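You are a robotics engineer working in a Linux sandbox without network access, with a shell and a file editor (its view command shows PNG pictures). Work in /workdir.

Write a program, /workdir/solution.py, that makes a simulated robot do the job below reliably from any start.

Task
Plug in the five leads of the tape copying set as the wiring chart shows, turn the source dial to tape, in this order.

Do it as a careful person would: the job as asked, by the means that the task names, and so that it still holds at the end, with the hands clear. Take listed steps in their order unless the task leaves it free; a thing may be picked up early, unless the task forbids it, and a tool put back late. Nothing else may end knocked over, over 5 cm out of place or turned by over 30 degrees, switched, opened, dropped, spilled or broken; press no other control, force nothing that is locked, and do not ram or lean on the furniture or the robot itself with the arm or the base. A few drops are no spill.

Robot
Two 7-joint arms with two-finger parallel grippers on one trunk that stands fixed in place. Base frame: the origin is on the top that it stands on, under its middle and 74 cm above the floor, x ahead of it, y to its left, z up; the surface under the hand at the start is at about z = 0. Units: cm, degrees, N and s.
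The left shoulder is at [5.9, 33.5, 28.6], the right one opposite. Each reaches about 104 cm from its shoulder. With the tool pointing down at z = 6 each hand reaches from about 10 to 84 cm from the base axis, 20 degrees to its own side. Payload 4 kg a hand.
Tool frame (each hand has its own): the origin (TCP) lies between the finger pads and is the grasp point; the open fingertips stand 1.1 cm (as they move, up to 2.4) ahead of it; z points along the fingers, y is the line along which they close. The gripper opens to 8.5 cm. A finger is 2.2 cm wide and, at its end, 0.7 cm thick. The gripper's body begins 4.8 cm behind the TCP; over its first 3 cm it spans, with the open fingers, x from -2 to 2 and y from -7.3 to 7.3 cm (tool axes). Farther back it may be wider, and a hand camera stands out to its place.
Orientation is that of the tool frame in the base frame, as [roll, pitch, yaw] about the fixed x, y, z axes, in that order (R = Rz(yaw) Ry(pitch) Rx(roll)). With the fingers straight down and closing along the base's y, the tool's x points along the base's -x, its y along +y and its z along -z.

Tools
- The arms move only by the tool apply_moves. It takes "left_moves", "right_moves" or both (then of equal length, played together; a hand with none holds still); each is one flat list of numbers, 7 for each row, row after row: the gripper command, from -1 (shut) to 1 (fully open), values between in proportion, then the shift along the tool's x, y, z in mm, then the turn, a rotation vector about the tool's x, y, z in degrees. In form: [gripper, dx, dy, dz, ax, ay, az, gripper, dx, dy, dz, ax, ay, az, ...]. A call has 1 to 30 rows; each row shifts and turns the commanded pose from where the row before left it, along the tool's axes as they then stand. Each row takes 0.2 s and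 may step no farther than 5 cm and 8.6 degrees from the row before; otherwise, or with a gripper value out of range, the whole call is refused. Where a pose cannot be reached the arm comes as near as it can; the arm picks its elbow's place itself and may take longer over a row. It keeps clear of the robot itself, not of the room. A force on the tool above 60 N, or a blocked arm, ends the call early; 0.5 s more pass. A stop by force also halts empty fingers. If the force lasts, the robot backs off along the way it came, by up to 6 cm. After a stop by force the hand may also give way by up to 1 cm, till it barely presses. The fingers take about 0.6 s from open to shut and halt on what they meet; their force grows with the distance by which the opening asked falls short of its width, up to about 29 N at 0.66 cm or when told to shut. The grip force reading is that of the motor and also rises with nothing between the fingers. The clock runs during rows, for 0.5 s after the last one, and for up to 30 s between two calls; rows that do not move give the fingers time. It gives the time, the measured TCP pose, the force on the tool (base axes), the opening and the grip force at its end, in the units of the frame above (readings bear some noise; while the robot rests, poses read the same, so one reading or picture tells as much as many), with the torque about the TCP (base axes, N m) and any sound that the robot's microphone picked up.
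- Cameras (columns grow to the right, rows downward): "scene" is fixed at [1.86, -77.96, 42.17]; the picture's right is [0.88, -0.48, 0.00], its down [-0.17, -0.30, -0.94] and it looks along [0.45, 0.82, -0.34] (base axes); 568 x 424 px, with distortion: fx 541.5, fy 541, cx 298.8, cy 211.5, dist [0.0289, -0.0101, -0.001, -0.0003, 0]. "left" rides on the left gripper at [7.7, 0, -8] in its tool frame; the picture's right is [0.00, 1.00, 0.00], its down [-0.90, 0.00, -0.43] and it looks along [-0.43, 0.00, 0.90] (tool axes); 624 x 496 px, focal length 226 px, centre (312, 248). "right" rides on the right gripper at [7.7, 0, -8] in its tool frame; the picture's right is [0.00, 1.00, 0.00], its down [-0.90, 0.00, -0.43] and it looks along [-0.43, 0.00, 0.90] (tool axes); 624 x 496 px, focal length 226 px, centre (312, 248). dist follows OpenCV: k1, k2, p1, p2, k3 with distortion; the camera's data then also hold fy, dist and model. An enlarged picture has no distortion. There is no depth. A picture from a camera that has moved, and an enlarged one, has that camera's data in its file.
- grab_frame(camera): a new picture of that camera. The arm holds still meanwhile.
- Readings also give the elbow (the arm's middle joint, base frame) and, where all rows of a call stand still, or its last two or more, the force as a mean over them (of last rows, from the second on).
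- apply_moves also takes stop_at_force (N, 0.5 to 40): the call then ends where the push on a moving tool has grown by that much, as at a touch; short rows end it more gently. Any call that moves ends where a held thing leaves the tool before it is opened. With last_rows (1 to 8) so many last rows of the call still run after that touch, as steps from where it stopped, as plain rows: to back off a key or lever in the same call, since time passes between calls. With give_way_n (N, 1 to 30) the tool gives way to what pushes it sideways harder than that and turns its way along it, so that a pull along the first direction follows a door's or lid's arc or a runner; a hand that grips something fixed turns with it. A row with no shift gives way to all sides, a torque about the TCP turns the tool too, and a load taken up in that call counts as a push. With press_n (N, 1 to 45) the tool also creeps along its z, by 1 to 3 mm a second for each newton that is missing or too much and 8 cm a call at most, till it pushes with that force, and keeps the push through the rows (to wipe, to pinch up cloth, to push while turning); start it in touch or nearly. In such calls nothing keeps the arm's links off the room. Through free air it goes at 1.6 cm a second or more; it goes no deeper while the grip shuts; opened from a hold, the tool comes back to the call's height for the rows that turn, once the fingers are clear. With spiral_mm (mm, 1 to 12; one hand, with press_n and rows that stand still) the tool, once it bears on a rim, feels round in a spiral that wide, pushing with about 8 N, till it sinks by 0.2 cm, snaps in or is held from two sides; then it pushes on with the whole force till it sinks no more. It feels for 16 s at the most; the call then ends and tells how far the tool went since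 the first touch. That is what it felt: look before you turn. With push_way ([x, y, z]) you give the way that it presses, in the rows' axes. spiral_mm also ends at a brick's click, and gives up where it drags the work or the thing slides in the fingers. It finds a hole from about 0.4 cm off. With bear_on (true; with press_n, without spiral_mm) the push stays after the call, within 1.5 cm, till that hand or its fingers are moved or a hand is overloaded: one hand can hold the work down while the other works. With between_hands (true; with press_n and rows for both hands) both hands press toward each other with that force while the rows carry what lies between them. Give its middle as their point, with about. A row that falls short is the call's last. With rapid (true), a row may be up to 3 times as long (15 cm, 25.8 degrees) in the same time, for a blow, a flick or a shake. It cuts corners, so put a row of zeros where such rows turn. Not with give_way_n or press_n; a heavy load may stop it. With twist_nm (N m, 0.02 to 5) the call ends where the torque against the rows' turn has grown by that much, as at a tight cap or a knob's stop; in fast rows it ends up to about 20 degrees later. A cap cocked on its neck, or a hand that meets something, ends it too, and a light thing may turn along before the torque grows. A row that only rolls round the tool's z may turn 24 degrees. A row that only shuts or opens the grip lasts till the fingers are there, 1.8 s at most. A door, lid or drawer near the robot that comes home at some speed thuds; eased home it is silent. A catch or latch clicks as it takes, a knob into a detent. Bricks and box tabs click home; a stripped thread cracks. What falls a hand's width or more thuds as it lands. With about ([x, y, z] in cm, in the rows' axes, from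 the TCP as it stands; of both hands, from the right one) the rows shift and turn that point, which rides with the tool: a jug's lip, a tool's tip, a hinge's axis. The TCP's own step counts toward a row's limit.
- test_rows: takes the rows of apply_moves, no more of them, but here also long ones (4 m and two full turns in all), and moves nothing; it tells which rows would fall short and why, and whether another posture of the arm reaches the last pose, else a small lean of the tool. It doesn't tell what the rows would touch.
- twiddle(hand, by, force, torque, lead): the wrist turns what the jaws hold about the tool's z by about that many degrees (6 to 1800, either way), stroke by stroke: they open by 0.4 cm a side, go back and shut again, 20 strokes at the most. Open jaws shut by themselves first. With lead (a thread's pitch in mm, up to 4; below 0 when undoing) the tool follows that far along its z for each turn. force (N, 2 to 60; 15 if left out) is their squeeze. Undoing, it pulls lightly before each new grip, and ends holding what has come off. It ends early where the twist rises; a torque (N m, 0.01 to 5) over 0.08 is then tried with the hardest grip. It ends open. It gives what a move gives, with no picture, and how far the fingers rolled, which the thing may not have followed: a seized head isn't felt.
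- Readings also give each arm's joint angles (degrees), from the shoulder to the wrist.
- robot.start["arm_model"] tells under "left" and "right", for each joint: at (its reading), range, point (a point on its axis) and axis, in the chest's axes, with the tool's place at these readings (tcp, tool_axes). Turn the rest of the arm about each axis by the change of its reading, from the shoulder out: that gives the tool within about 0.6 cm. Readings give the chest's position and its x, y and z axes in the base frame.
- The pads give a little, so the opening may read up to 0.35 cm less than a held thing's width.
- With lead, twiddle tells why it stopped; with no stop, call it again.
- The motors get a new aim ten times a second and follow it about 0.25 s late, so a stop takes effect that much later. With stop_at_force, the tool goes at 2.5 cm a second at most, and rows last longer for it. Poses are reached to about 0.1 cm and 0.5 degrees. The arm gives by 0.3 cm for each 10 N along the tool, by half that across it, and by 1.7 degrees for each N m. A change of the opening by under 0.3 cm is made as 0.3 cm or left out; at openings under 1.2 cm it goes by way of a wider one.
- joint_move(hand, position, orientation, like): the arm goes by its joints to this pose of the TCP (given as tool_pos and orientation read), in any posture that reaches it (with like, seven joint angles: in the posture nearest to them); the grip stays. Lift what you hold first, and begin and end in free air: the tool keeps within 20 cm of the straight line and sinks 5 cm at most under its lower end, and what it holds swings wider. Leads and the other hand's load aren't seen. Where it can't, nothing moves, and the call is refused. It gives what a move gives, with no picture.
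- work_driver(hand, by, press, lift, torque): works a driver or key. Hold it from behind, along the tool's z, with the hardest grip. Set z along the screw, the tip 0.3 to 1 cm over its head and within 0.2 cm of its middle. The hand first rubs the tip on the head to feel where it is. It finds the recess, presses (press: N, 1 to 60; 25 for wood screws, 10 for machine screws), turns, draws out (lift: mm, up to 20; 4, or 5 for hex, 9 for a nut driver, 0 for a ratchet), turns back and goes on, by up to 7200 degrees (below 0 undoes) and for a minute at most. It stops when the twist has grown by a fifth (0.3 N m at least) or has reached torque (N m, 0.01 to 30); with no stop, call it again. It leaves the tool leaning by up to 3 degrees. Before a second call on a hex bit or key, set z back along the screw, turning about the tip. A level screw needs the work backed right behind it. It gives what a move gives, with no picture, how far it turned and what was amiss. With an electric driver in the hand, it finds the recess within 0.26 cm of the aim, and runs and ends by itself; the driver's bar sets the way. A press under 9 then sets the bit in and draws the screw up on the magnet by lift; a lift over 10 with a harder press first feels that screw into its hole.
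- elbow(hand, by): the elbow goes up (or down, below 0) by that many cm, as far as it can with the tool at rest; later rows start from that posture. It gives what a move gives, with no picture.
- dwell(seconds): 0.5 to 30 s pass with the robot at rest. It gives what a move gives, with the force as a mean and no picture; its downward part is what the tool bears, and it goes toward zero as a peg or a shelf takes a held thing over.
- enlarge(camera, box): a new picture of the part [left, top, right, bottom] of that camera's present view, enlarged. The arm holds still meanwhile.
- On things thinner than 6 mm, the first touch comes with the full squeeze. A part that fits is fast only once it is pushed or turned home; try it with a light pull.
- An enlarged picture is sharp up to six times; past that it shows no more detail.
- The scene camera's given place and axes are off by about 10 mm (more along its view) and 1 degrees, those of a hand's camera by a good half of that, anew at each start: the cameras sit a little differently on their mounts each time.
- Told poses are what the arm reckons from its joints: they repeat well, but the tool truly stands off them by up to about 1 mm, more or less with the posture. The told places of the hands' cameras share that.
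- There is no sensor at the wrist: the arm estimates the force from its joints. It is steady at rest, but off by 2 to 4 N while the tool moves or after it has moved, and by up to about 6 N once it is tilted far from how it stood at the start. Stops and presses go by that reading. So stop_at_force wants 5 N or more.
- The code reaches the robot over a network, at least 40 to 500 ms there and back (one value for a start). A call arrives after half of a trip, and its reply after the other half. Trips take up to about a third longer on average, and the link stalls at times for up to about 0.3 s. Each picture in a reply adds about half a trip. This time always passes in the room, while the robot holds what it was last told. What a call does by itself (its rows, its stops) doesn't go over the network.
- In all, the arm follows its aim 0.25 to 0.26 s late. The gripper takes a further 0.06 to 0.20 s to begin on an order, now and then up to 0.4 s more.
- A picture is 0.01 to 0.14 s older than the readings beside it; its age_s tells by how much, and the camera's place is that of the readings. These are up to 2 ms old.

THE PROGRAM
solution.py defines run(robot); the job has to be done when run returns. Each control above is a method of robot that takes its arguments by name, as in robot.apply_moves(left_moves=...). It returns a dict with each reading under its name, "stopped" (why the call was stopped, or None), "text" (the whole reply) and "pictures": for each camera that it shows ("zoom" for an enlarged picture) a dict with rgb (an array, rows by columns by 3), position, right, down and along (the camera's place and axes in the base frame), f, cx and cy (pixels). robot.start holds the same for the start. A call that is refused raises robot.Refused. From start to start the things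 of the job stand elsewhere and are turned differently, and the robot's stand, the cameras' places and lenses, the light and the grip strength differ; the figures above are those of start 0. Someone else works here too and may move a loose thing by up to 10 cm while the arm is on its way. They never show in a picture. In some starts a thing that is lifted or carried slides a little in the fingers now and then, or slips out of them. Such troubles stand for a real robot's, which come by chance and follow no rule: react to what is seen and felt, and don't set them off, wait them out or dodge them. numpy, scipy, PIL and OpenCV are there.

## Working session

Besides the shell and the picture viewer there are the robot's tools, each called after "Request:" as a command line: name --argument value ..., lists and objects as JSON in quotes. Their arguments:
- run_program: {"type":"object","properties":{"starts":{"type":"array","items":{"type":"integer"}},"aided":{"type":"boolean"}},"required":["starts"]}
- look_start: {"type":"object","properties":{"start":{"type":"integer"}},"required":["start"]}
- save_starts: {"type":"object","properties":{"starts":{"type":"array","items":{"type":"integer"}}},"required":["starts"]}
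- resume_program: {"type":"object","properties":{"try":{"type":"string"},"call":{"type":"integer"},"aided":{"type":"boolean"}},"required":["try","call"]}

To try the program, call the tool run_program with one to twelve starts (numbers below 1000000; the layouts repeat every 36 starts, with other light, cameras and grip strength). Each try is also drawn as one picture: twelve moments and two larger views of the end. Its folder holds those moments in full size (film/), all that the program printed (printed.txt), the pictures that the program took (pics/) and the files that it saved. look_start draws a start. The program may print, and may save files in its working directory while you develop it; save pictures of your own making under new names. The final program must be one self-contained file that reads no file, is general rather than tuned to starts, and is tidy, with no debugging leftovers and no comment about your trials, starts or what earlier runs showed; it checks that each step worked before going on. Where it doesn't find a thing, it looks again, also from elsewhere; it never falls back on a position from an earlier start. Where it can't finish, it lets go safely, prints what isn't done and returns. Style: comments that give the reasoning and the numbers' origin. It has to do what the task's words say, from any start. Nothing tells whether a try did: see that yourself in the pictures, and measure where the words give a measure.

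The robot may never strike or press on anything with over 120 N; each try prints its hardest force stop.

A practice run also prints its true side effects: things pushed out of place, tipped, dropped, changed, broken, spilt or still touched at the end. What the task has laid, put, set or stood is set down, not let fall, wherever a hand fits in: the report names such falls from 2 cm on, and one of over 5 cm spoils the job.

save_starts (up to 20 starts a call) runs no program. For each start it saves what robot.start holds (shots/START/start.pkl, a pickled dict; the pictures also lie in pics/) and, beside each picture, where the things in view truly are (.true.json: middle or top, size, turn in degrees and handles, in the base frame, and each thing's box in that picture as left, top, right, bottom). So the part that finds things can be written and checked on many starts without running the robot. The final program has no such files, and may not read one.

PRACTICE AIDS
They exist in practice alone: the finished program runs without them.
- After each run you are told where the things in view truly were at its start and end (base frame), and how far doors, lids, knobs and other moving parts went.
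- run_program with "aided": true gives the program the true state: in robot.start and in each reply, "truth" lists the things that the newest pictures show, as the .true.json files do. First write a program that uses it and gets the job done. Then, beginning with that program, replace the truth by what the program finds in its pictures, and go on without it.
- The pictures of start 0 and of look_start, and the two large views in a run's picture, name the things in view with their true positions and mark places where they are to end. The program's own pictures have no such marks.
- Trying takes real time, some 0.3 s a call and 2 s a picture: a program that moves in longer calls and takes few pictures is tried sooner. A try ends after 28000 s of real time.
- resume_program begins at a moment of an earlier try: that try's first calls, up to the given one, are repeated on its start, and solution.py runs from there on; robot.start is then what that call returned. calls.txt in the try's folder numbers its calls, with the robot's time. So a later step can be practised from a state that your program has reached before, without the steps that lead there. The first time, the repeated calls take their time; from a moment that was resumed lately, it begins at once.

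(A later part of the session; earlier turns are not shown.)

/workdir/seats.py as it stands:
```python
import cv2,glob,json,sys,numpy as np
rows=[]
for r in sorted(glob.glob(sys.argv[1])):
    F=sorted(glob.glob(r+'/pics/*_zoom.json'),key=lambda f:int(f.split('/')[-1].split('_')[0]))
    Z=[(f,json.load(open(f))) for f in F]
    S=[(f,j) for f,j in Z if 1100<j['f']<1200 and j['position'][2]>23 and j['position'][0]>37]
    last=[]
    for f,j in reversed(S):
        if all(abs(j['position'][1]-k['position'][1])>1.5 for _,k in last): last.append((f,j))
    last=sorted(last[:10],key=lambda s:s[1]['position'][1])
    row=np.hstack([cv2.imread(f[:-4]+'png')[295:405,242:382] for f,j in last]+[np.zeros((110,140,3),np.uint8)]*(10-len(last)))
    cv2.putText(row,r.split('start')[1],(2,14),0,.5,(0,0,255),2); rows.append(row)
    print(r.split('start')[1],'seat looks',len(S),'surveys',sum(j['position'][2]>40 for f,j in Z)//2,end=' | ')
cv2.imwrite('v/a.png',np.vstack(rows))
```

Request:
run_program --starts '[144038,144653,145267,145881,146497,147111,147727,148340,148954,149570,150185,150802]'

```text
start 144038: the program ran to its end; ended at 1224 s after 699 calls; force stops 0; side effects: none; picture: runs/053_start144038/film.png
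truly, at the start (base frame, cm): red lead middle [29.3, 31.4, 0.3]; red plug middle [41.3, 34.0, 0.6], turned -93.0 degrees; red plug middle [41.0, 27.6, 0.6], turned -93.0 degrees; yellow lead middle [22.8, 10.5, 0.4]; yellow plug middle [33.2, 15.7, 0.6], turned 124.0 degrees; yellow plug middle [32.9, 6.6, 0.6], turned 60.0 degrees; green lead middle [26.5, -2.7, 0.3]; green plug middle [37.8, 0.1, 0.6], turned -91.0 degrees; green plug middle [38.8, -7.0, 0.6], turned -102.0 degrees; white lead middle [31.0, -19.0, 0.3]; white plug middle [42.8, -19.2, 0.6], turned -99.0 degrees; white plug middle [41.8, -25.5, 0.6], turned -99.0 degrees; blue lead middle [19.2, -32.3, 0.3]; blue plug middle [26.8, -22.9, 0.5], turned -55.0 degrees; blue plug middle [30.5, -28.1, 0.5], turned -55.0 degrees; source dial middle [51.6, -6.5, 8.1], turned to 0.0 degrees (shut 0.0, open 120.0)
truly, at the end (base frame, cm): red lead middle [34.3, 2.9, 1.9]; red plug middle [45.9, 8.6, 3.6], turned -90.0 degrees; red plug middle [45.9, -2.8, 3.6], turned -90.0 degrees; yellow lead middle [34.7, 29.7, 2.8]; yellow plug middle [45.7, 34.2, 3.6], turned -90.0 degrees; yellow plug middle [45.7, 24.4, 3.6], turned 90.0 degrees; green lead middle [34.9, -23.4, 1.7]; green plug middle [45.8, -14.4, 3.6], turned -90.0 degrees; green plug middle [45.8, -33.1, 3.6], turned -90.0 degrees; white lead middle [34.5, 7.8, 1.8]; white plug middle [45.9, 12.4, 3.6], turned -90.0 degrees; white plug middle [45.9, 0.8, 3.6], turned -90.0 degrees; blue lead middle [34.4, -16.8, 1.8]; blue plug middle [45.6, -10.6, 3.6], turned -89.0 degrees; blue plug middle [45.7, -23.2, 3.6], turned -91.0 degrees; source dial middle [52.9, -6.9, 8.1], turned to 120.0 degrees (shut 0.0, open 120.0)
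truly, parts that move: source dial turns from 0 (shut) to 120 (open) degrees: 0 at the start, 0 to 120 on the way, 120 at the end
All five leads are plugged in and the dial is at TAPE.

start 144653: the program ran to its end; ended at 1173 s after 710 calls; force stops 0; side effects: none; picture: runs/053_start144653/film.png
truly, at the start (base frame, cm): red lead middle [19.4, 13.7, 0.3]; red plug middle [30.8, 18.5, 0.6], turned -82.0 degrees; red plug middle [31.6, 12.1, 0.6], turned -82.0 degrees; yellow lead middle [24.9, 1.2, 0.3]; yellow plug middle [35.8, 6.4, 0.6], turned -80.0 degrees; yellow plug middle [36.9, 0.2, 0.6], turned -80.0 degrees; green lead middle [26.2, -17.7, 0.3]; green plug middle [36.7, -11.2, 0.6], turned -72.0 degrees; green plug middle [38.5, -17.3, 0.6], turned -77.0 degrees; white lead middle [23.7, -21.6, 0.4]; white plug middle [36.6, -23.9, 0.6], turned -107.0 degrees; white plug middle [31.7, -30.4, 0.6], turned -120.0 degrees; blue lead middle [23.0, -34.0, 0.3]; blue plug middle [35.0, -35.3, 0.5], turned -112.0 degrees; blue plug middle [32.6, -41.3, 0.5], turned -112.0 degrees; source dial middle [52.8, -18.1, 8.1], turned to 0.0 degrees (shut 0.0, open 120.0)
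truly, at the end (base frame, cm): red lead middle [34.4, -8.2, 1.9]; red plug middle [45.9, -2.1, 3.6], turned -90.0 degrees; red plug middle [45.9, -14.2, 3.6], turned -90.0 degrees; yellow lead middle [34.4, 17.8, 1.6]; yellow plug middle [45.7, 22.9, 3.6], turned -90.0 degrees; yellow plug middle [45.7, 13.7, 3.6], turned -90.0 degrees; green lead middle [35.2, -35.6, 1.8]; green plug middle [45.9, -25.8, 3.6], turned -90.0 degrees; green plug middle [45.9, -45.9, 3.6], turned -90.0 degrees; white lead middle [34.4, -4.2, 1.8]; white plug middle [45.9, 1.7, 3.6], turned -90.0 degrees; white plug middle [45.9, -10.6, 3.6], turned -90.0 degrees; blue lead middle [34.4, -27.8, 1.8]; blue plug middle [45.6, -21.9, 3.6], turned -89.0 degrees; blue plug middle [45.7, -34.2, 3.6], turned -92.0 degrees; source dial middle [53.0, -18.2, 8.1], turned to 120.0 degrees (shut 0.0, open 120.0)
truly, parts that move: source dial turns from 0 (shut) to 120 (open) degrees: 0 at the start, 0 to 120 on the way, 120 at the end
All five leads are plugged in and the dial is at TAPE.

start 145267: the program ran to its end; ended at 1552 s after 715 calls; force stops 0; side effects: none; picture: runs/053_start145267/film.png
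truly, at the start (base frame, cm): red lead middle [28.2, 40.8, 0.3]; red plug middle [40.4, 42.4, 0.6], turned -97.0 degrees; red plug middle [39.6, 36.1, 0.6], turned -97.0 degrees; yellow lead middle [29.0, 15.8, 0.4]; yellow plug middle [38.5, 23.7, 0.6], turned -64.0 degrees; yellow plug middle [40.6, 17.8, 0.6], turned -68.0 degrees; green lead middle [23.0, 7.4, 0.4]; green plug middle [35.0, 7.3, 0.6], turned -108.0 degrees; green plug middle [33.9, 1.2, 0.6], turned -103.0 degrees; white lead middle [26.3, -12.7, 0.3]; white plug middle [37.1, -6.8, 0.6], turned -77.0 degrees; white plug middle [38.6, -13.1, 0.6], turned -77.0 degrees; blue lead middle [26.1, -23.4, 0.3]; blue plug middle [37.5, -19.5, 0.5], turned -87.0 degrees; blue plug middle [37.9, -25.9, 0.5], turned -87.0 degrees; source dial middle [52.6, -2.9, 8.1], turned to 0.0 degrees (shut 0.0, open 120.0)
truly, at the end (base frame, cm): red lead middle [34.4, 7.1, 1.9]; red plug middle [45.9, 13.4, 3.6], turned -90.0 degrees; red plug middle [45.9, 0.9, 3.6], turned -90.0 degrees; yellow lead middle [34.4, 33.4, 1.6]; yellow plug middle [45.7, 38.3, 3.6], turned -90.0 degrees; yellow plug middle [45.7, 29.2, 3.6], turned -90.0 degrees; green lead middle [34.8, -19.3, 1.8]; green plug middle [45.9, -10.7, 3.6], turned -90.0 degrees; green plug middle [45.9, -28.4, 3.6], turned -90.0 degrees; white lead middle [34.4, 11.1, 1.8]; white plug middle [46.0, 17.2, 3.6], turned -90.0 degrees; white plug middle [45.9, 4.5, 3.6], turned -90.0 degrees; blue lead middle [34.4, -12.7, 1.8]; blue plug middle [45.7, -6.8, 3.6], turned -90.0 degrees; blue plug middle [45.6, -19.0, 3.6], turned -91.0 degrees; source dial middle [53.0, -3.1, 8.1], turned to 120.0 degrees (shut 0.0, open 120.0)
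truly, parts that move: source dial turns from 0 (shut) to 120 (open) degrees: 0 at the start, 0 to 120 on the way, 120 at the end
All five leads are plugged in and the dial is at TAPE.

start 145881: the program ran to its end; ended at 1373 s after 803 calls; force stops 0; side effects: none; picture: runs/053_start145881/film.png
truly, at the start (base frame, cm): red lead middle [26.0, 27.7, 0.3]; red plug middle [37.8, 31.2, 0.6], turned -89.0 degrees; red plug middle [37.9, 24.8, 0.6], turned -89.0 degrees; yellow lead middle [26.8, 17.5, 0.3]; yellow plug middle [38.8, 18.2, 0.6], turned -102.0 degrees; yellow plug middle [37.5, 12.0, 0.6], turned -102.0 degrees; green lead middle [27.7, 3.9, 0.3]; green plug middle [39.8, 6.1, 0.6], turned -94.0 degrees; green plug middle [39.3, -0.3, 0.6], turned -94.0 degrees; white lead middle [27.9, -13.2, 0.3]; white plug middle [39.6, -9.5, 0.6], turned -87.0 degrees; white plug middle [39.9, -15.8, 0.6], turned -87.0 degrees; blue lead middle [20.5, -15.8, 0.4]; blue plug middle [32.5, -14.0, 0.5], turned -97.0 degrees; blue plug middle [31.6, -20.4, 0.5], turned -97.0 degrees; source dial middle [51.0, -7.0, 8.1], turned to 0.0 degrees (shut 0.0, open 120.0)
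truly, at the end (base frame, cm): red lead middle [34.3, 2.7, 1.9]; red plug middle [45.9, 8.6, 3.6], turned -90.0 degrees; red plug middle [45.9, -2.8, 3.6], turned -90.0 degrees; yellow lead middle [34.4, 29.5, 1.6]; yellow plug middle [45.7, 35.4, 3.6], turned -90.0 degrees; yellow plug middle [45.7, 24.4, 3.6], turned -90.0 degrees; green lead middle [35.4, -25.3, 1.7]; green plug middle [45.9, -14.4, 3.6], turned -90.0 degrees; green plug middle [45.8, -36.8, 3.6], turned -92.0 degrees; white lead middle [34.4, 6.5, 1.7]; white plug middle [45.9, 12.4, 3.6], turned -90.0 degrees; white plug middle [45.9, 0.8, 3.6], turned -90.0 degrees; blue lead middle [34.5, -16.4, 1.6]; blue plug middle [45.7, -10.5, 3.6], turned -90.0 degrees; blue plug middle [45.6, -23.2, 3.7], turned -91.0 degrees; source dial middle [53.0, -6.8, 8.1], turned to 120.0 degrees (shut 0.0, open 120.0)
truly, parts that move: source dial turns from 0 (shut) to 120 (open) degrees: 0 at the start, 0 to 120 on the way, 120 at the end
All five leads are plugged in and the dial is at TAPE.

start 146497: the program ran to its end; ended at 1531 s after 750 calls; force stops 0; side effects: none; picture: runs/053_start146497/film.png
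truly, at the start (base frame, cm): red lead middle [10.4, 9.1, 0.3]; red plug middle [22.1, 12.9, 0.6], turned -85.0 degrees; red plug middle [22.4, 6.5, 0.6], turned -87.0 degrees; yellow lead middle [22.3, 14.0, 0.3]; yellow plug middle [34.1, 11.8, 0.6], turned -116.0 degrees; yellow plug middle [31.3, 6.0, 0.6], turned -116.0 degrees; green lead middle [24.2, -10.3, 0.3]; green plug middle [36.4, -11.2, 0.6], turned -109.0 degrees; green plug middle [34.3, -17.3, 0.6], turned -109.0 degrees; white lead middle [20.8, -23.0, 0.3]; white plug middle [33.1, -21.9, 0.6], turned -100.0 degrees; white plug middle [32.0, -28.2, 0.6], turned -100.0 degrees; blue lead middle [22.5, -31.4, 0.3]; blue plug middle [34.5, -32.5, 0.5], turned -111.0 degrees; blue plug middle [32.2, -38.5, 0.5], turned -111.0 degrees; source dial middle [47.9, -17.0, 8.1], turned to 0.0 degrees (shut 0.0, open 120.0)
truly, at the end (base frame, cm): red lead middle [29.5, -7.5, 1.7]; red plug middle [40.9, -1.3, 3.6], turned -90.0 degrees; red plug middle [40.9, -13.1, 3.6], turned -90.0 degrees; yellow lead middle [29.5, 17.4, 1.6]; yellow plug middle [40.7, 22.9, 3.6], turned -90.0 degrees; yellow plug middle [40.7, 14.5, 3.6], turned -90.0 degrees; green lead middle [30.0, -33.8, 1.7]; green plug middle [40.9, -24.7, 3.6], turned -90.0 degrees; green plug middle [40.9, -43.5, 3.6], turned -91.0 degrees; white lead middle [29.4, -3.3, 1.8]; white plug middle [40.9, 2.5, 3.6], turned -90.0 degrees; white plug middle [40.9, -9.5, 3.6], turned -90.0 degrees; blue lead middle [29.4, -27.0, 1.8]; blue plug middle [40.7, -20.8, 3.6], turned -90.0 degrees; blue plug middle [40.6, -33.8, 3.6], turned -93.0 degrees; source dial middle [48.0, -17.1, 8.1], turned to 120.0 degrees (shut 0.0, open 120.0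)
truly, parts that move: source dial turns from 0 (shut) to 120 (open) degrees: 0 at the start, 0 to 120 on the way, 120 at the end
All five leads are plugged in and the dial is at TAPE.

start 147111: the program ran to its end; ended at 1371 s after 744 calls; force stops 0; side effects: none; picture: runs/053_start147111/film.png
truly, at the start (base frame, cm): red lead middle [21.2, 19.8, 0.3]; red plug middle [30.1, 28.9, 0.6], turned -61.0 degrees; red plug middle [32.5, 22.8, 0.6], turned -55.0 degrees; yellow lead middle [17.2, 10.5, 0.4]; yellow plug middle [26.9, 18.0, 0.6], turned -64.0 degrees; yellow plug middle [28.9, 12.1, 0.6], turned -66.0 degrees; green lead middle [20.1, -5.3, 0.3]; green plug middle [28.2, 3.9, 0.6], turned -56.0 degrees; green plug middle [31.7, -1.4, 0.6], turned -56.0 degrees; white lead middle [22.1, -18.9, 0.3]; white plug middle [31.7, -11.4, 0.6], turned -69.0 degrees; white plug middle [34.4, -17.2, 0.6], turned -67.0 degrees; blue lead middle [15.0, -21.7, 0.4]; blue plug middle [27.3, -23.3, 0.6], turned -111.0 degrees; blue plug middle [24.1, -28.7, 0.5], turned -108.0 degrees; source dial middle [46.8, -7.6, 8.1], turned to 0.0 degrees (shut 0.0, open 120.0)
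truly, at the end (base frame, cm): red lead middle [29.4, 2.7, 1.9]; red plug middle [40.9, 9.1, 3.6], turned -90.0 degrees; red plug middle [40.9, -3.4, 3.6], turned -91.0 degrees; yellow lead middle [29.3, 28.3, 1.6]; yellow plug middle [40.7, 32.7, 3.6], turned -90.0 degrees; yellow plug middle [40.6, 24.9, 3.6], turned -90.0 degrees; green lead middle [29.8, -24.0, 1.7]; green plug middle [40.7, -15.0, 3.6], turned -90.0 degrees; green plug middle [40.8, -33.4, 3.6], turned -89.0 degrees; white lead middle [29.4, 6.5, 1.8]; white plug middle [41.0, 12.9, 3.6], turned -90.0 degrees; white plug middle [40.9, 0.2, 3.6], turned -91.0 degrees; blue lead middle [29.3, -17.1, 1.7]; blue plug middle [40.5, -11.1, 3.6], turned -90.0 degrees; blue plug middle [40.7, -23.2, 3.6], turned -90.0 degrees; source dial middle [47.9, -7.5, 8.1], turned to 120.0 degrees (shut 0.0, open 120.0)
truly, parts that move: source dial turns from 0 (shut) to 120 (open) degrees: 0 at the start, 0 to 120 on the way, 120 at the end
All five leads are plugged in and the dial is at TAPE.

start 147727: the program ran to its end; ended at 1462 s after 712 calls; force stops 0; side effects: none; picture: runs/053_start147727/film.png
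truly, at the start (base frame, cm): red lead middle [21.0, 34.1, 0.3]; red plug middle [33.2, 32.9, 0.6], turned -111.0 degrees; red plug middle [31.0, 26.9, 0.6], turned -111.0 degrees; yellow lead middle [24.1, 19.1, 0.3]; yellow plug middle [35.5, 14.8, 0.6], turned -126.0 degrees; yellow plug middle [31.2, 9.3, 0.6], turned -126.0 degrees; green lead middle [30.6, 10.3, 0.3]; green plug middle [42.7, 12.7, 0.6], turned -93.0 degrees; green plug middle [42.3, 6.3, 0.6], turned -93.0 degrees; white lead middle [28.4, -22.8, 0.3]; white plug middle [38.9, -16.2, 0.6], turned -68.0 degrees; white plug middle [40.2, -21.4, 0.6], turned -69.0 degrees; blue lead middle [19.1, -19.9, 0.4]; blue plug middle [31.7, -22.8, 0.6], turned -112.0 degrees; blue plug middle [26.8, -27.9, 0.7], turned -116.0 degrees; source dial middle [51.8, -8.0, 8.1], turned to 0.0 degrees (shut 0.0, open 120.0)
truly, at the end (base frame, cm): red lead middle [34.3, 2.4, 1.9]; red plug middle [45.9, 8.7, 3.6], turned -90.0 degrees; red plug middle [45.9, -3.7, 3.6], turned -91.0 degrees; yellow lead middle [34.4, 28.9, 1.6]; yellow plug middle [45.7, 34.1, 3.6], turned -90.0 degrees; yellow plug middle [45.7, 24.6, 3.6], turned -90.0 degrees; green lead middle [34.8, -23.9, 1.7]; green plug middle [45.8, -15.3, 3.6], turned -90.0 degrees; green plug middle [45.9, -32.9, 3.6], turned -89.0 degrees; white lead middle [34.4, 6.1, 1.7]; white plug middle [45.9, 12.6, 3.6], turned -90.0 degrees; white plug middle [45.8, -0.1, 3.6], turned -91.0 degrees; blue lead middle [34.3, -16.9, 1.5]; blue plug middle [45.5, -11.4, 3.6], turned -90.0 degrees; blue plug middle [45.5, -23.3, 3.6], turned -92.0 degrees; source dial middle [52.9, -7.7, 8.1], turned to 120.0 degrees (shut 0.0, open 120.0)
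truly, parts that move: source dial turns from 0 (shut) to 120 (open) degrees: 0 at the start, 0 to 120 on the way, 120 at the end
All five leads are plugged in and the dial is at TAPE.

start 148340: the program ran to its end; ended at 1196 s after 710 calls; force stops 0; side effects: none; picture: runs/053_start148340/film.png
truly, at the start (base frame, cm): red lead middle [27.5, 28.4, 0.3]; red plug middle [38.9, 32.9, 0.6], turned -84.0 degrees; red plug middle [39.6, 26.5, 0.6], turned -84.0 degrees; yellow lead middle [28.8, 13.1, 0.3]; yellow plug middle [38.3, 20.6, 0.6], turned -67.0 degrees; yellow plug middle [40.8, 14.7, 0.6], turned -67.0 degrees; green lead middle [23.8, -0.1, 0.3]; green plug middle [34.1, 6.0, 0.6], turned -73.0 degrees; green plug middle [36.3, 0.7, 0.6], turned -77.0 degrees; white lead middle [24.0, -4.7, 0.5]; white plug middle [37.2, -7.8, 0.6], turned -112.0 degrees; white plug middle [31.5, -13.0, 0.6], turned -113.0 degrees; blue lead middle [26.2, -30.6, 0.3]; blue plug middle [34.6, -22.0, 0.5], turned -60.0 degrees; blue plug middle [37.9, -27.5, 0.5], turned -60.0 degrees; source dial middle [52.2, -1.8, 8.1], turned to 0.0 degrees (shut 0.0, open 120.0)
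truly, at the end (base frame, cm): red lead middle [34.4, 8.0, 2.0]; red plug middle [46.0, 14.1, 3.6], turned -90.0 degrees; red plug middle [45.9, 2.2, 3.6], turned -90.0 degrees; yellow lead middle [34.4, 33.9, 1.7]; yellow plug middle [45.7, 38.5, 3.7], turned -92.0 degrees; yellow plug middle [45.7, 30.0, 3.6], turned -90.0 degrees; green lead middle [35.0, -18.8, 1.8]; green plug middle [45.9, -9.4, 3.6], turned -90.0 degrees; green plug middle [45.9, -28.6, 3.6], turned -90.0 degrees; white lead middle [34.4, 11.7, 1.8]; white plug middle [45.9, 17.9, 3.6], turned -90.0 degrees; white plug middle [45.9, 5.8, 3.6], turned -90.0 degrees; blue lead middle [34.5, -12.2, 1.8]; blue plug middle [45.7, -5.5, 3.6], turned -90.0 degrees; blue plug middle [45.7, -19.2, 3.6], turned -90.0 degrees; source dial middle [53.0, -1.8, 8.1], turned to 120.0 degrees (shut 0.0, open 120.0)
truly, parts that move: source dial turns from 0 (shut) to 120 (open) degrees: 0 at the start, 0 to 120 on the way, 120 at the end
All five leads are plugged in and the dial is at TAPE.

start 148954: the program ran to its end; ended at 1468 s after 787 calls; force stops 0; side effects: none; picture: runs/053_start148954/film.png
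truly, at the start (base frame, cm): red lead middle [25.8, 42.8, 0.3]; red plug middle [37.7, 45.8, 0.6], turned -91.0 degrees; red plug middle [37.6, 39.4, 0.6], turned -91.0 degrees; yellow lead middle [24.4, 17.5, 0.3]; yellow plug middle [32.9, 26.0, 0.6], turned -60.0 degrees; yellow plug middle [36.1, 20.5, 0.6], turned -60.0 degrees; green lead middle [26.7, 7.6, 0.3]; green plug middle [39.0, 9.6, 0.6], turned -97.0 degrees; green plug middle [38.1, 3.2, 0.6], turned -97.0 degrees; white lead middle [24.2, -5.2, 0.3]; white plug middle [35.9, -1.4, 0.6], turned -87.0 degrees; white plug middle [36.3, -7.8, 0.6], turned -87.0 degrees; blue lead middle [24.7, -19.6, 0.3]; blue plug middle [36.6, -17.2, 0.5], turned -94.0 degrees; blue plug middle [36.1, -23.6, 0.5], turned -94.0 degrees; source dial middle [51.2, 3.0, 8.1], turned to 0.0 degrees (shut 0.0, open 120.0)
truly, at the end (base frame, cm): red lead middle [34.4, 13.2, 1.9]; red plug middle [45.9, 19.5, 3.6], turned -90.0 degrees; red plug middle [46.0, 7.1, 3.6], turned -90.0 degrees; yellow lead middle [34.3, 39.1, 1.8]; yellow plug middle [45.7, 43.7, 3.7], turned -90.0 degrees; yellow plug middle [45.7, 35.3, 3.6], turned -90.0 degrees; green lead middle [35.7, -16.0, 1.7]; green plug middle [45.9, -4.5, 3.6], turned -90.0 degrees; green plug middle [45.9, -27.9, 3.6], turned -91.0 degrees; white lead middle [34.3, 17.0, 1.8]; white plug middle [45.8, 23.3, 3.6], turned -90.0 degrees; white plug middle [45.9, 10.7, 3.6], turned -90.0 degrees; blue lead middle [34.4, -6.9, 1.7]; blue plug middle [45.7, -0.6, 3.6], turned -89.0 degrees; blue plug middle [45.6, -13.3, 3.6], turned -90.0 degrees; source dial middle [53.0, 3.1, 8.1], turned to 120.0 degrees (shut 0.0, open 120.0)
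truly, parts that move: source dial turns from 0 (shut) to 120 (open) degrees: 0 at the start, 0 to 120 on the way, 120 at the end
All five leads are plugged in and the dial is at TAPE.

start 149570: the program ran to its end; ended at 1265 s after 711 calls; force stops 0; side effects: none; picture: runs/053_start149570/film.png
truly, at the start (base frame, cm): red lead middle [28.4, 25.9, 0.3]; red plug middle [37.2, 34.6, 0.6], turned -60.0 degrees; red plug middle [40.2, 28.9, 0.6], turned -60.0 degrees; yellow lead middle [19.3, 20.4, 0.4]; yellow plug middle [30.9, 17.8, 0.7], turned -118.0 degrees; yellow plug middle [28.3, 11.9, 0.6], turned -120.0 degrees; green lead middle [28.4, 1.7, 0.5]; green plug middle [39.1, 8.0, 0.6], turned -68.0 degrees; green plug middle [40.4, 2.5, 0.6], turned -74.0 degrees; white lead middle [24.2, 0.2, 0.3]; white plug middle [35.6, -4.1, 0.7], turned -124.0 degrees; white plug middle [32.4, -9.0, 0.6], turned -124.0 degrees; blue lead middle [27.9, -20.1, 0.3]; blue plug middle [39.6, -17.3, 0.5], turned -92.0 degrees; blue plug middle [39.4, -23.7, 0.5], turned -92.0 degrees; source dial middle [51.0, -1.9, 8.1], turned to 0.0 degrees (shut 0.0, open 120.0)
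truly, at the end (base frame, cm): red lead middle [34.2, 7.8, 1.9]; red plug middle [45.9, 13.6, 3.6], turned -90.0 degrees; red plug middle [45.8, 2.4, 3.6], turned -91.0 degrees; yellow lead middle [34.4, 33.5, 1.6]; yellow plug middle [45.6, 38.9, 3.6], turned -88.0 degrees; yellow plug middle [45.7, 29.4, 3.6], turned -90.0 degrees; green lead middle [35.1, -20.1, 1.9]; green plug middle [45.7, -9.2, 3.6], turned -91.0 degrees; green plug middle [45.9, -29.9, 3.6], turned -90.0 degrees; white lead middle [34.3, 11.8, 1.8]; white plug middle [45.9, 17.4, 3.6], turned -90.0 degrees; white plug middle [45.9, 6.0, 3.6], turned -91.0 degrees; blue lead middle [34.4, -12.2, 1.7]; blue plug middle [45.5, -5.3, 3.6], turned -90.0 degrees; blue plug middle [45.7, -19.2, 3.6], turned -91.0 degrees; source dial middle [52.8, -1.7, 8.1], turned to 120.0 degrees (shut 0.0, open 120.0)
truly, parts that move: source dial turns from 0 (shut) to 120 (open) degrees: 0 at the start, 0 to 120 on the way, 120 at the end
All five leads are plugged in and the dial is at TAPE.

start 150185: the program ran to its end; ended at 1223 s after 657 calls; force stops 0; side effects: none; picture: runs/053_start150185/film.png
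truly, at the start (base frame, cm): red lead middle [27.1, 24.3, 0.3]; red plug middle [38.7, 27.9, 0.6], turned -86.0 degrees; red plug middle [39.3, 21.6, 0.6], turned -96.0 degrees; yellow lead middle [18.8, 15.8, 0.3]; yellow plug middle [30.7, 13.6, 0.6], turned -112.0 degrees; yellow plug middle [28.0, 8.3, 0.6], turned -118.0 degrees; green lead middle [28.1, 3.4, 0.3]; green plug middle [40.3, 1.8, 0.6], turned -112.0 degrees; green plug middle [37.8, -4.1, 0.6], turned -112.0 degrees; white lead middle [27.6, -11.7, 0.3]; white plug middle [39.7, -9.3, 0.6], turned -94.0 degrees; white plug middle [39.2, -15.7, 0.6], turned -94.0 degrees; blue lead middle [27.9, -33.0, 0.3]; blue plug middle [36.9, -25.0, 0.5], turned -64.0 degrees; blue plug middle [39.8, -30.7, 0.5], turned -64.0 degrees; source dial middle [52.3, -8.4, 8.1], turned to 0.0 degrees (shut 0.0, open 120.0)
truly, at the end (base frame, cm): red lead middle [34.4, 1.7, 1.9]; red plug middle [45.9, 7.8, 3.6], turned -90.0 degrees; red plug middle [45.9, -4.5, 3.6], turned -90.0 degrees; yellow lead middle [34.3, 27.4, 1.6]; yellow plug middle [45.7, 31.9, 3.6], turned -92.0 degrees; yellow plug middle [45.7, 23.6, 3.6], turned -90.0 degrees; green lead middle [34.9, -24.8, 1.7]; green plug middle [45.9, -16.1, 3.6], turned -90.0 degrees; green plug middle [45.9, -34.0, 3.6], turned -90.0 degrees; white lead middle [34.4, 5.5, 1.8]; white plug middle [45.9, 11.6, 3.6], turned -90.0 degrees; white plug middle [45.8, -0.9, 3.6], turned -90.0 degrees; blue lead middle [34.3, -17.5, 1.7]; blue plug middle [45.6, -12.2, 3.6], turned -89.0 degrees; blue plug middle [45.7, -23.2, 3.6], turned -91.0 degrees; source dial middle [53.0, -8.5, 8.1], turned to 120.0 degrees (shut 0.0, open 120.0)
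truly, parts that move: source dial turns from 0 (shut) to 120 (open) degrees: 0 at the start, 0 to 120 on the way, 120 at the end
All five leads are plugged in and the dial is at TAPE.

start 150802: the program ran to its end; ended at 1273 s after 777 calls; force stops 0; side effects: none; picture: runs/053_start150802/film.png
truly, at the start (base frame, cm): red lead middle [26.2, 22.2, 0.3]; red plug middle [35.5, 30.2, 0.6], turned -64.0 degrees; red plug middle [38.3, 24.4, 0.6], turned -64.0 degrees; yellow lead middle [22.1, 12.7, 0.3]; yellow plug middle [34.1, 12.2, 0.6], turned -108.0 degrees; yellow plug middle [32.2, 6.1, 0.6], turned -108.0 degrees; green lead middle [26.0, 4.4, 0.2]; green plug middle [38.6, 2.5, 0.6], turned -123.0 degrees; green plug middle [35.1, -2.9, 0.6], turned -123.0 degrees; white lead middle [25.6, -11.7, 0.3]; white plug middle [37.8, -10.7, 0.6], turned -100.0 degrees; white plug middle [36.7, -17.0, 0.6], turned -100.0 degrees; blue lead middle [22.3, -34.3, 0.3]; blue plug middle [30.9, -25.8, 0.5], turned -61.0 degrees; blue plug middle [34.0, -31.4, 0.5], turned -61.0 degrees; source dial middle [51.8, -6.7, 8.1], turned to 0.0 degrees (shut 0.0, open 120.0)
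truly, at the end (base frame, cm): red lead middle [34.3, 3.4, 1.9]; red plug middle [45.9, 9.6, 3.6], turned -89.0 degrees; red plug middle [45.9, -2.5, 3.6], turned -91.0 degrees; yellow lead middle [34.4, 31.3, 1.6]; yellow plug middle [45.7, 37.7, 3.6], turned -90.0 degrees; yellow plug middle [45.5, 25.4, 3.6], turned -91.0 degrees; green lead middle [35.2, -25.1, 1.7]; green plug middle [45.7, -14.1, 3.6], turned -91.0 degrees; green plug middle [45.9, -34.6, 3.6], turned -91.0 degrees; white lead middle [34.3, 7.2, 1.8]; white plug middle [45.9, 13.4, 3.6], turned -89.0 degrees; white plug middle [45.9, 1.1, 3.6], turned -91.0 degrees; blue lead middle [34.4, -16.8, 1.8]; blue plug middle [45.5, -10.2, 3.6], turned -90.0 degrees; blue plug middle [45.7, -23.7, 3.6], turned -91.0 degrees; source dial middle [52.9, -6.6, 8.1], turned to 120.0 degrees (shut 0.0, open 120.0)
truly, parts that move: source dial turns from 0 (shut) to 120 (open) degrees: 0 at the start, 0 to 120 on the way, 120 at the end
All five leads are plugged in and the dial is at TAPE.
```

```bash
cd /workdir && python3 seats.py 'runs/053_*'; echo; cmp solution.py runs/053_start144038/solution.py && echo "solution.py is the one that ran"
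```

```text
144038 seat looks 11 surveys 15 | 144653 seat looks 10 surveys 16 | 145267 seat looks 11 surveys 15 | 145881 seat looks 10 surveys 16 | 146497 seat looks 10 surveys 20 | 147111 seat looks 10 surveys 14 | 147727 seat looks 10 surveys 16 | 148340 seat looks 10 surveys 14 | 148954 seat looks 13 surveys 16 | 149570 seat looks 10 surveys 14 | 150185 seat looks 10 surveys 14 | 150802 seat looks 11 surveys 15 | 
solution.py is the one that ran
```

View /workdir/v/a.png

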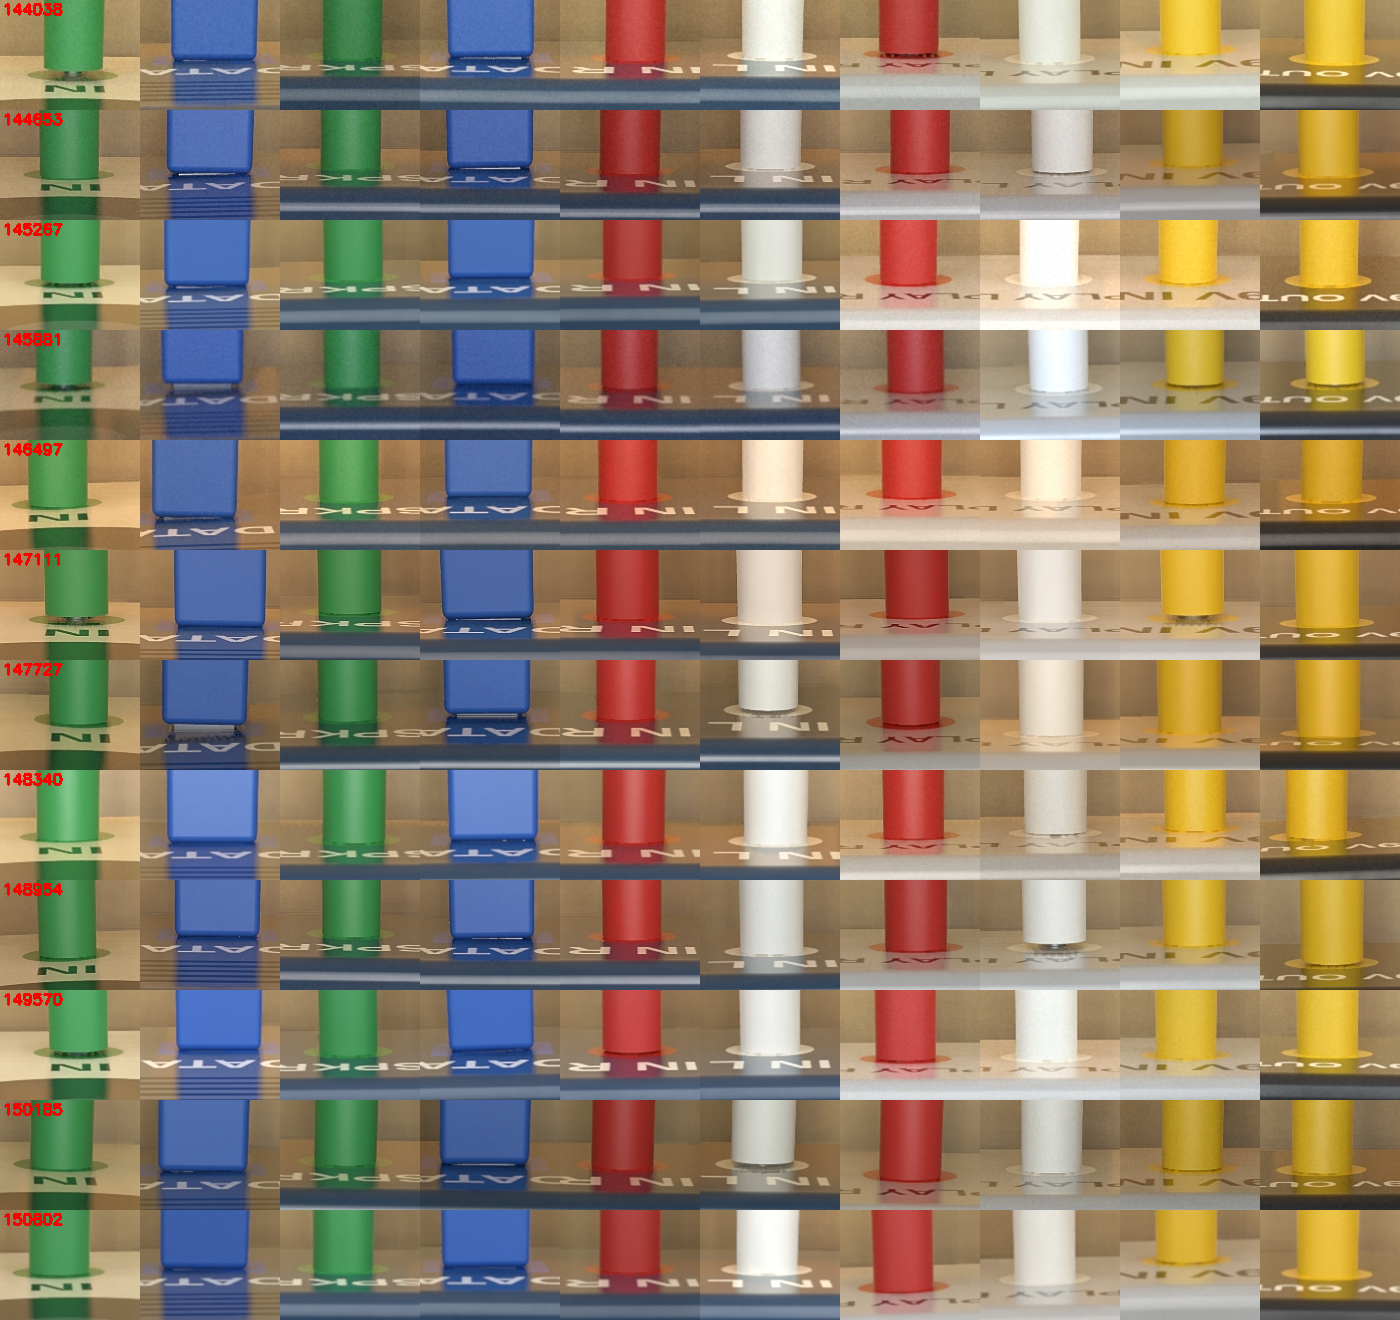

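```bash
cd /workdir && ls && cmp solution.py final_f.py && wc -l solution.py && ls src
```

```text
__pycache__
brief.sh
dev.py
devs.pkl
e1.py
e2.py
e3.py
ed.py
exp2.py
explib.py
final_a.py
final_b.py
final_c.py
final_d.py
final_e.py
final_f.py
forces.py
head.txt
held.py
mk.sh
mkfinal.py
mkres.py
mont.py
mounts.pkl
pics
probe.py
runs
seats.py
shots
solution.py
src
src_028
src_031
src_034
start0
stress_tail.py
t1.py
t10.py
t11.py
t12.py
t13.py
t14.py
t15.py
t16.py
t17.py
t18.py
t19.py
t2.py
t20.py
t21.py
t22.py
t23.py
t24.py
t25.py
t26.py
t27.py
t28.py
t29.py
t3.py
t30.py
t31.py
t32.py
t33.py
t34.py
t35.py
t36.py
t37.py
t38.py
t4.py
t5.py
t6.py
t7.py
t8.py
t9.py
tidy.py
v
vis.py
1499 solution.py
a_base.py
b_arm.py
c_calib.py
d_devices.py
e_leads.py
f_grip.py
g_job.py
rec.py
x_collect.py
x_dev.py
x_hang.py
x_probe.py
x_push.py
x_reach.py
```

```bash
cd /workdir && cat ed.py mk.sh mkfinal.py dev.py seats.py t38.py mkres.py
```

```text
def sub(f,a,b,count=1):
    s=open(f).read()
    assert s.count(a)>=1,(f,a)
    open(f,'w').write(s.replace(a,b,count))
def between(f,a,b,new):
    s=open(f).read(); i=s.index(a); j=s.index(b,i+1) if b else len(s)
    open(f,'w').write(s[:i]+new+s[j:])
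A,B,C,D,E_,F,G=['/workdir/src/'+n for n in ('a_base.py','b_arm.py','c_calib.py','d_devices.py','e_leads.py','f_grip.py','g_job.py')]
#!/bin/sh
cd /workdir && cat src/[a-m]_*.py src/rec.py src/${1:-x_dev}.py > solution.py && python3 -m py_compile solution.py
import glob, re, ast
def body(d):
    text = ''.join(open(f).read() for f in sorted(glob.glob(d + '/[a-m]_*.py')))
    return re.sub(r'(?m)^ *note\(.*\)\n', '', text)
def shape(text):
    tree = ast.parse(text)
    for n in ast.walk(tree):
        if isinstance(n, (ast.FunctionDef, ast.ClassDef, ast.Module)) and ast.get_docstring(n) is not None:
            n.body = n.body[1:] or [ast.Pass()]
    return ast.dump(tree)
text = open('head.txt').read() + body('src')
open('solution.py', 'w').write(text)
print('same code as src_031:', shape(text) == shape(body('src_031')), '| lines', text.count('\n'), '| longest', max(map(len, text.split('\n'))))
tree = ast.parse(text)
loads = {n.id for n in ast.walk(tree) if isinstance(n, ast.Name) and isinstance(n.ctx, ast.Load)} | {n.attr for n in ast.walk(tree) if isinstance(n, ast.Attribute) and isinstance(n.ctx, ast.Load)}
for n in ast.walk(tree):
    if isinstance(n, (ast.FunctionDef, ast.ClassDef)) and n.name not in loads and n.name not in ('run', '__init__'): print('unused', n.name)
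    if isinstance(n, ast.FunctionDef):
        used = {m.id for m in ast.walk(n) if isinstance(m, ast.Name) and isinstance(m.ctx, ast.Load)}
        for v in {m.id for m in ast.walk(n) if isinstance(m, ast.Name) and isinstance(m.ctx, ast.Store)} | {a.arg for a in n.args.args}:
            if v not in used and v not in ('_', 'self'): print('unused local', n.name, v)
    if isinstance(n, ast.Attribute) and isinstance(n.ctx, ast.Store) and n.attr not in loads: print('unused attr', n.attr)
for n in tree.body:
    if isinstance(n, ast.Assign):
        for m in ast.walk(n.targets[0]):
            if isinstance(m, ast.Name) and m.id not in loads: print('unused global', m.id)
import pickle, glob, sys, time
import numpy as np, cv2
from mont import mont
np.set_printoptions(precision=2,suppress=True,linewidth=170)
for f in sorted(glob.glob('src/[a-m]_*.py')): exec(compile(open(f).read(),f,'exec'))
def load(run):
    start,log=pickle.load(open(run+'/log.pkl','rb')); rd=dict(start); out=[]
    for i,(n,kw,r) in enumerate(log):
        if isinstance(r,str): continue
        if n in('grab_frame','enlarge'):
            out.append(dict(i=i+1,hand=kw['camera'],zoom=n=='enlarge',pic=list(r['pictures'].values())[0],rd=dict(rd),truth=r.get('truth')))
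        else: rd.update(r)
    return out
def calls(run,a,b,text=0):
    start,log=pickle.load(open(run+'/log.pkl','rb'))
    for i in range(a,b+1):
        n,kw,r=log[i-1]
        if isinstance(r,str): print(i,n,'REFUSED',r[:150]); continue
        if 'time' not in r or n in('enlarge','grab_frame','test_rows'): continue
        h=kw.get('hand') or ('left' if 'left_moves' in kw else 'right'); m=np.array(kw.get(h+'_moves',[0]*7)).reshape(-1,7)
        print(i,r['time'],h[0],len(m),'sum',m[:,1:4].sum(0).round(0),{k:v for k,v in kw.items() if k in('press_n','stop_at_force','spiral_mm')} or '',r[h+'_tool_pos'],r[h+'_orientation'],'F',r[h+'_contact_force'],'gap',r[h+'_finger_gap'],r[h+'_grasp_force'],r.get('heard',''),(r['stopped'] or '')[:40])
        if text: print('    ',[l for l in r['text'].split('\n') if not l.startswith(('left_','right_','chest','time'))])
def pics(run,idx,cols=4,sc=.6,out='v/a.png',crop=None):
    L={l['i']:l for l in load(run)}; ims=[]
    for i in idx:
        im=L[i]['pic']['rgb'][...,::-1]
        if crop: im=im[crop]
        ims.append(cv2.resize(im,None,fx=sc,fy=sc,interpolation=cv2.INTER_AREA))
    cv2.imwrite(out,mont(ims,cols,idx))
def maps(run,sel=None,cols=3,out='v/a.png',close=False,sc=.5):
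    M=[m for m in pickle.load(open(run+'/dev.pkl','rb'))['maps'] if (m['cell']<.08)==close and (sel is None or m['i'] in sel)]
    cv2.imwrite(out,mont([cv2.resize(m['rgb'][::-1,::-1,::-1],None,fx=sc,fy=sc,interpolation=cv2.INTER_AREA) for m in M],cols,[m['i'] for m in M]))
import cv2,glob,json,sys,numpy as np
rows=[]
for r in sorted(glob.glob(sys.argv[1])):
    F=sorted(glob.glob(r+'/pics/*_zoom.json'),key=lambda f:int(f.split('/')[-1].split('_')[0]))
    Z=[(f,json.load(open(f))) for f in F]
    S=[(f,j) for f,j in Z if 1100<j['f']<1200 and j['position'][2]>23 and j['position'][0]>37]
    last=[]
    for f,j in reversed(S):
        if all(abs(j['position'][1]-k['position'][1])>1.5 for _,k in last): last.append((f,j))
    last=sorted(last[:10],key=lambda s:s[1]['position'][1])
    row=np.hstack([cv2.imread(f[:-4]+'png')[295:405,242:382] for f,j in last]+[np.zeros((110,140,3),np.uint8)]*(10-len(last)))
    cv2.putText(row,r.split('start')[1],(2,14),0,.5,(0,0,255),2); rows.append(row)
    print(r.split('start')[1],'seat looks',len(S),'surveys',sum(j['position'][2]>40 for f,j in Z)//2,end=' | ')
cv2.imwrite('v/a.png',np.vstack(rows))
import glob,re,pickle,sys,numpy as np
out=[]
for f in sorted(sum((glob.glob(p+'/notes.txt') for p in sys.argv[1:]),[])):
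    run=f[:-10]; L=open(f).read().split('\n')
    start,log=pickle.load(open(run+'/log.pkl','rb'))
    gaps={m[1]:float(m[2]) for m in (re.search(r"in socket (\(.*\)) \[\s*(\S+)\s+(\S+)\s*\]",l) for l in L) if m}
    for k,l in enumerate(L):
        m=re.match(r"(\d+) DONE (\(.*?\))",l)
        if not m or m[2] not in gaps: continue
        c=int(m[1]); kw=log[c-1][1]; h='left' if 'left_moves' in kw else 'right'
        x=[log[i-1][2][h+'_tool_pos'][0] for i in (c-1,c,c+1)]; F=[-log[i-1][2][h+'_contact_force'][0] for i in (c-1,c,c+1)]
        out.append((('step' in L[k-1]),gaps[m[2]],F[0],x[1]-x[0],F[1],x[2]-x[1],run[5:],m[2]))
    del log
pickle.dump(out,open('v/unload.pkl','wb'))
np.set_printoptions(precision=2,suppress=True)
for d in (False,True):
    a=np.array([o[1:6] for o in out if o[0]==d])
    if not len(a): continue
    print('drive' if d else 'enter',len(a))
    for n,col in zip(('gap','push at snap','moved while unloading','push after','moved on opening'),a.T): print('  ',n,np.percentile(col,[0,5,25,50,75,95,100]))
for o in sorted(out,key=lambda o:-o[1])[:8]: print(o[0],np.array(o[1:6]),o[6:])
"""python3 mkres.py RUN MAPINDEX [x_file]: build solution.py that resumes at the survey that ended at that call"""
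import pickle, sys, subprocess
run, i = sys.argv[1], int(sys.argv[2])
d = pickle.load(open(f'runs/{run}/dev.pkl', 'rb'))
m = [m for m in d['maps'] if m['i'] == i][0]
import os, ast
LIES = ast.literal_eval(os.environ.get('LIES', '{}'))
subprocess.run(['./mk.sh', *sys.argv[3:]])
state = dict(mounts={k: v.tolist() for k, v in d['mounts'].items()}, hand=m['hand'], plugged=m['plugged'],
             devices={n: (f.tolist(), float(y)) for n, (f, y) in m['devices'].items()})
open('solution.py', 'a').write(f'''

STATE = {state!r}


def restore(job):
    for a in job.arms:
        a.mount = np.array(STATE['mounts'][a.name]); a.opening = a.read('finger_gap')
        if a.name == STATE['hand']: job.arm = a
    for n, p in STATE['plugged'].items(): job.devices[n].plugged = p
    for n, (f, y) in STATE['devices'].items(): job.devices[n].front, job.devices[n].yaw = np.array(f), y
    job.settled = {{n: dataclasses.replace(job.devices[n]) for n in ('cassette player', 'audio converter')}}
    job.lies_at.update({LIES!r})


Job.set_up = restore
''')
```

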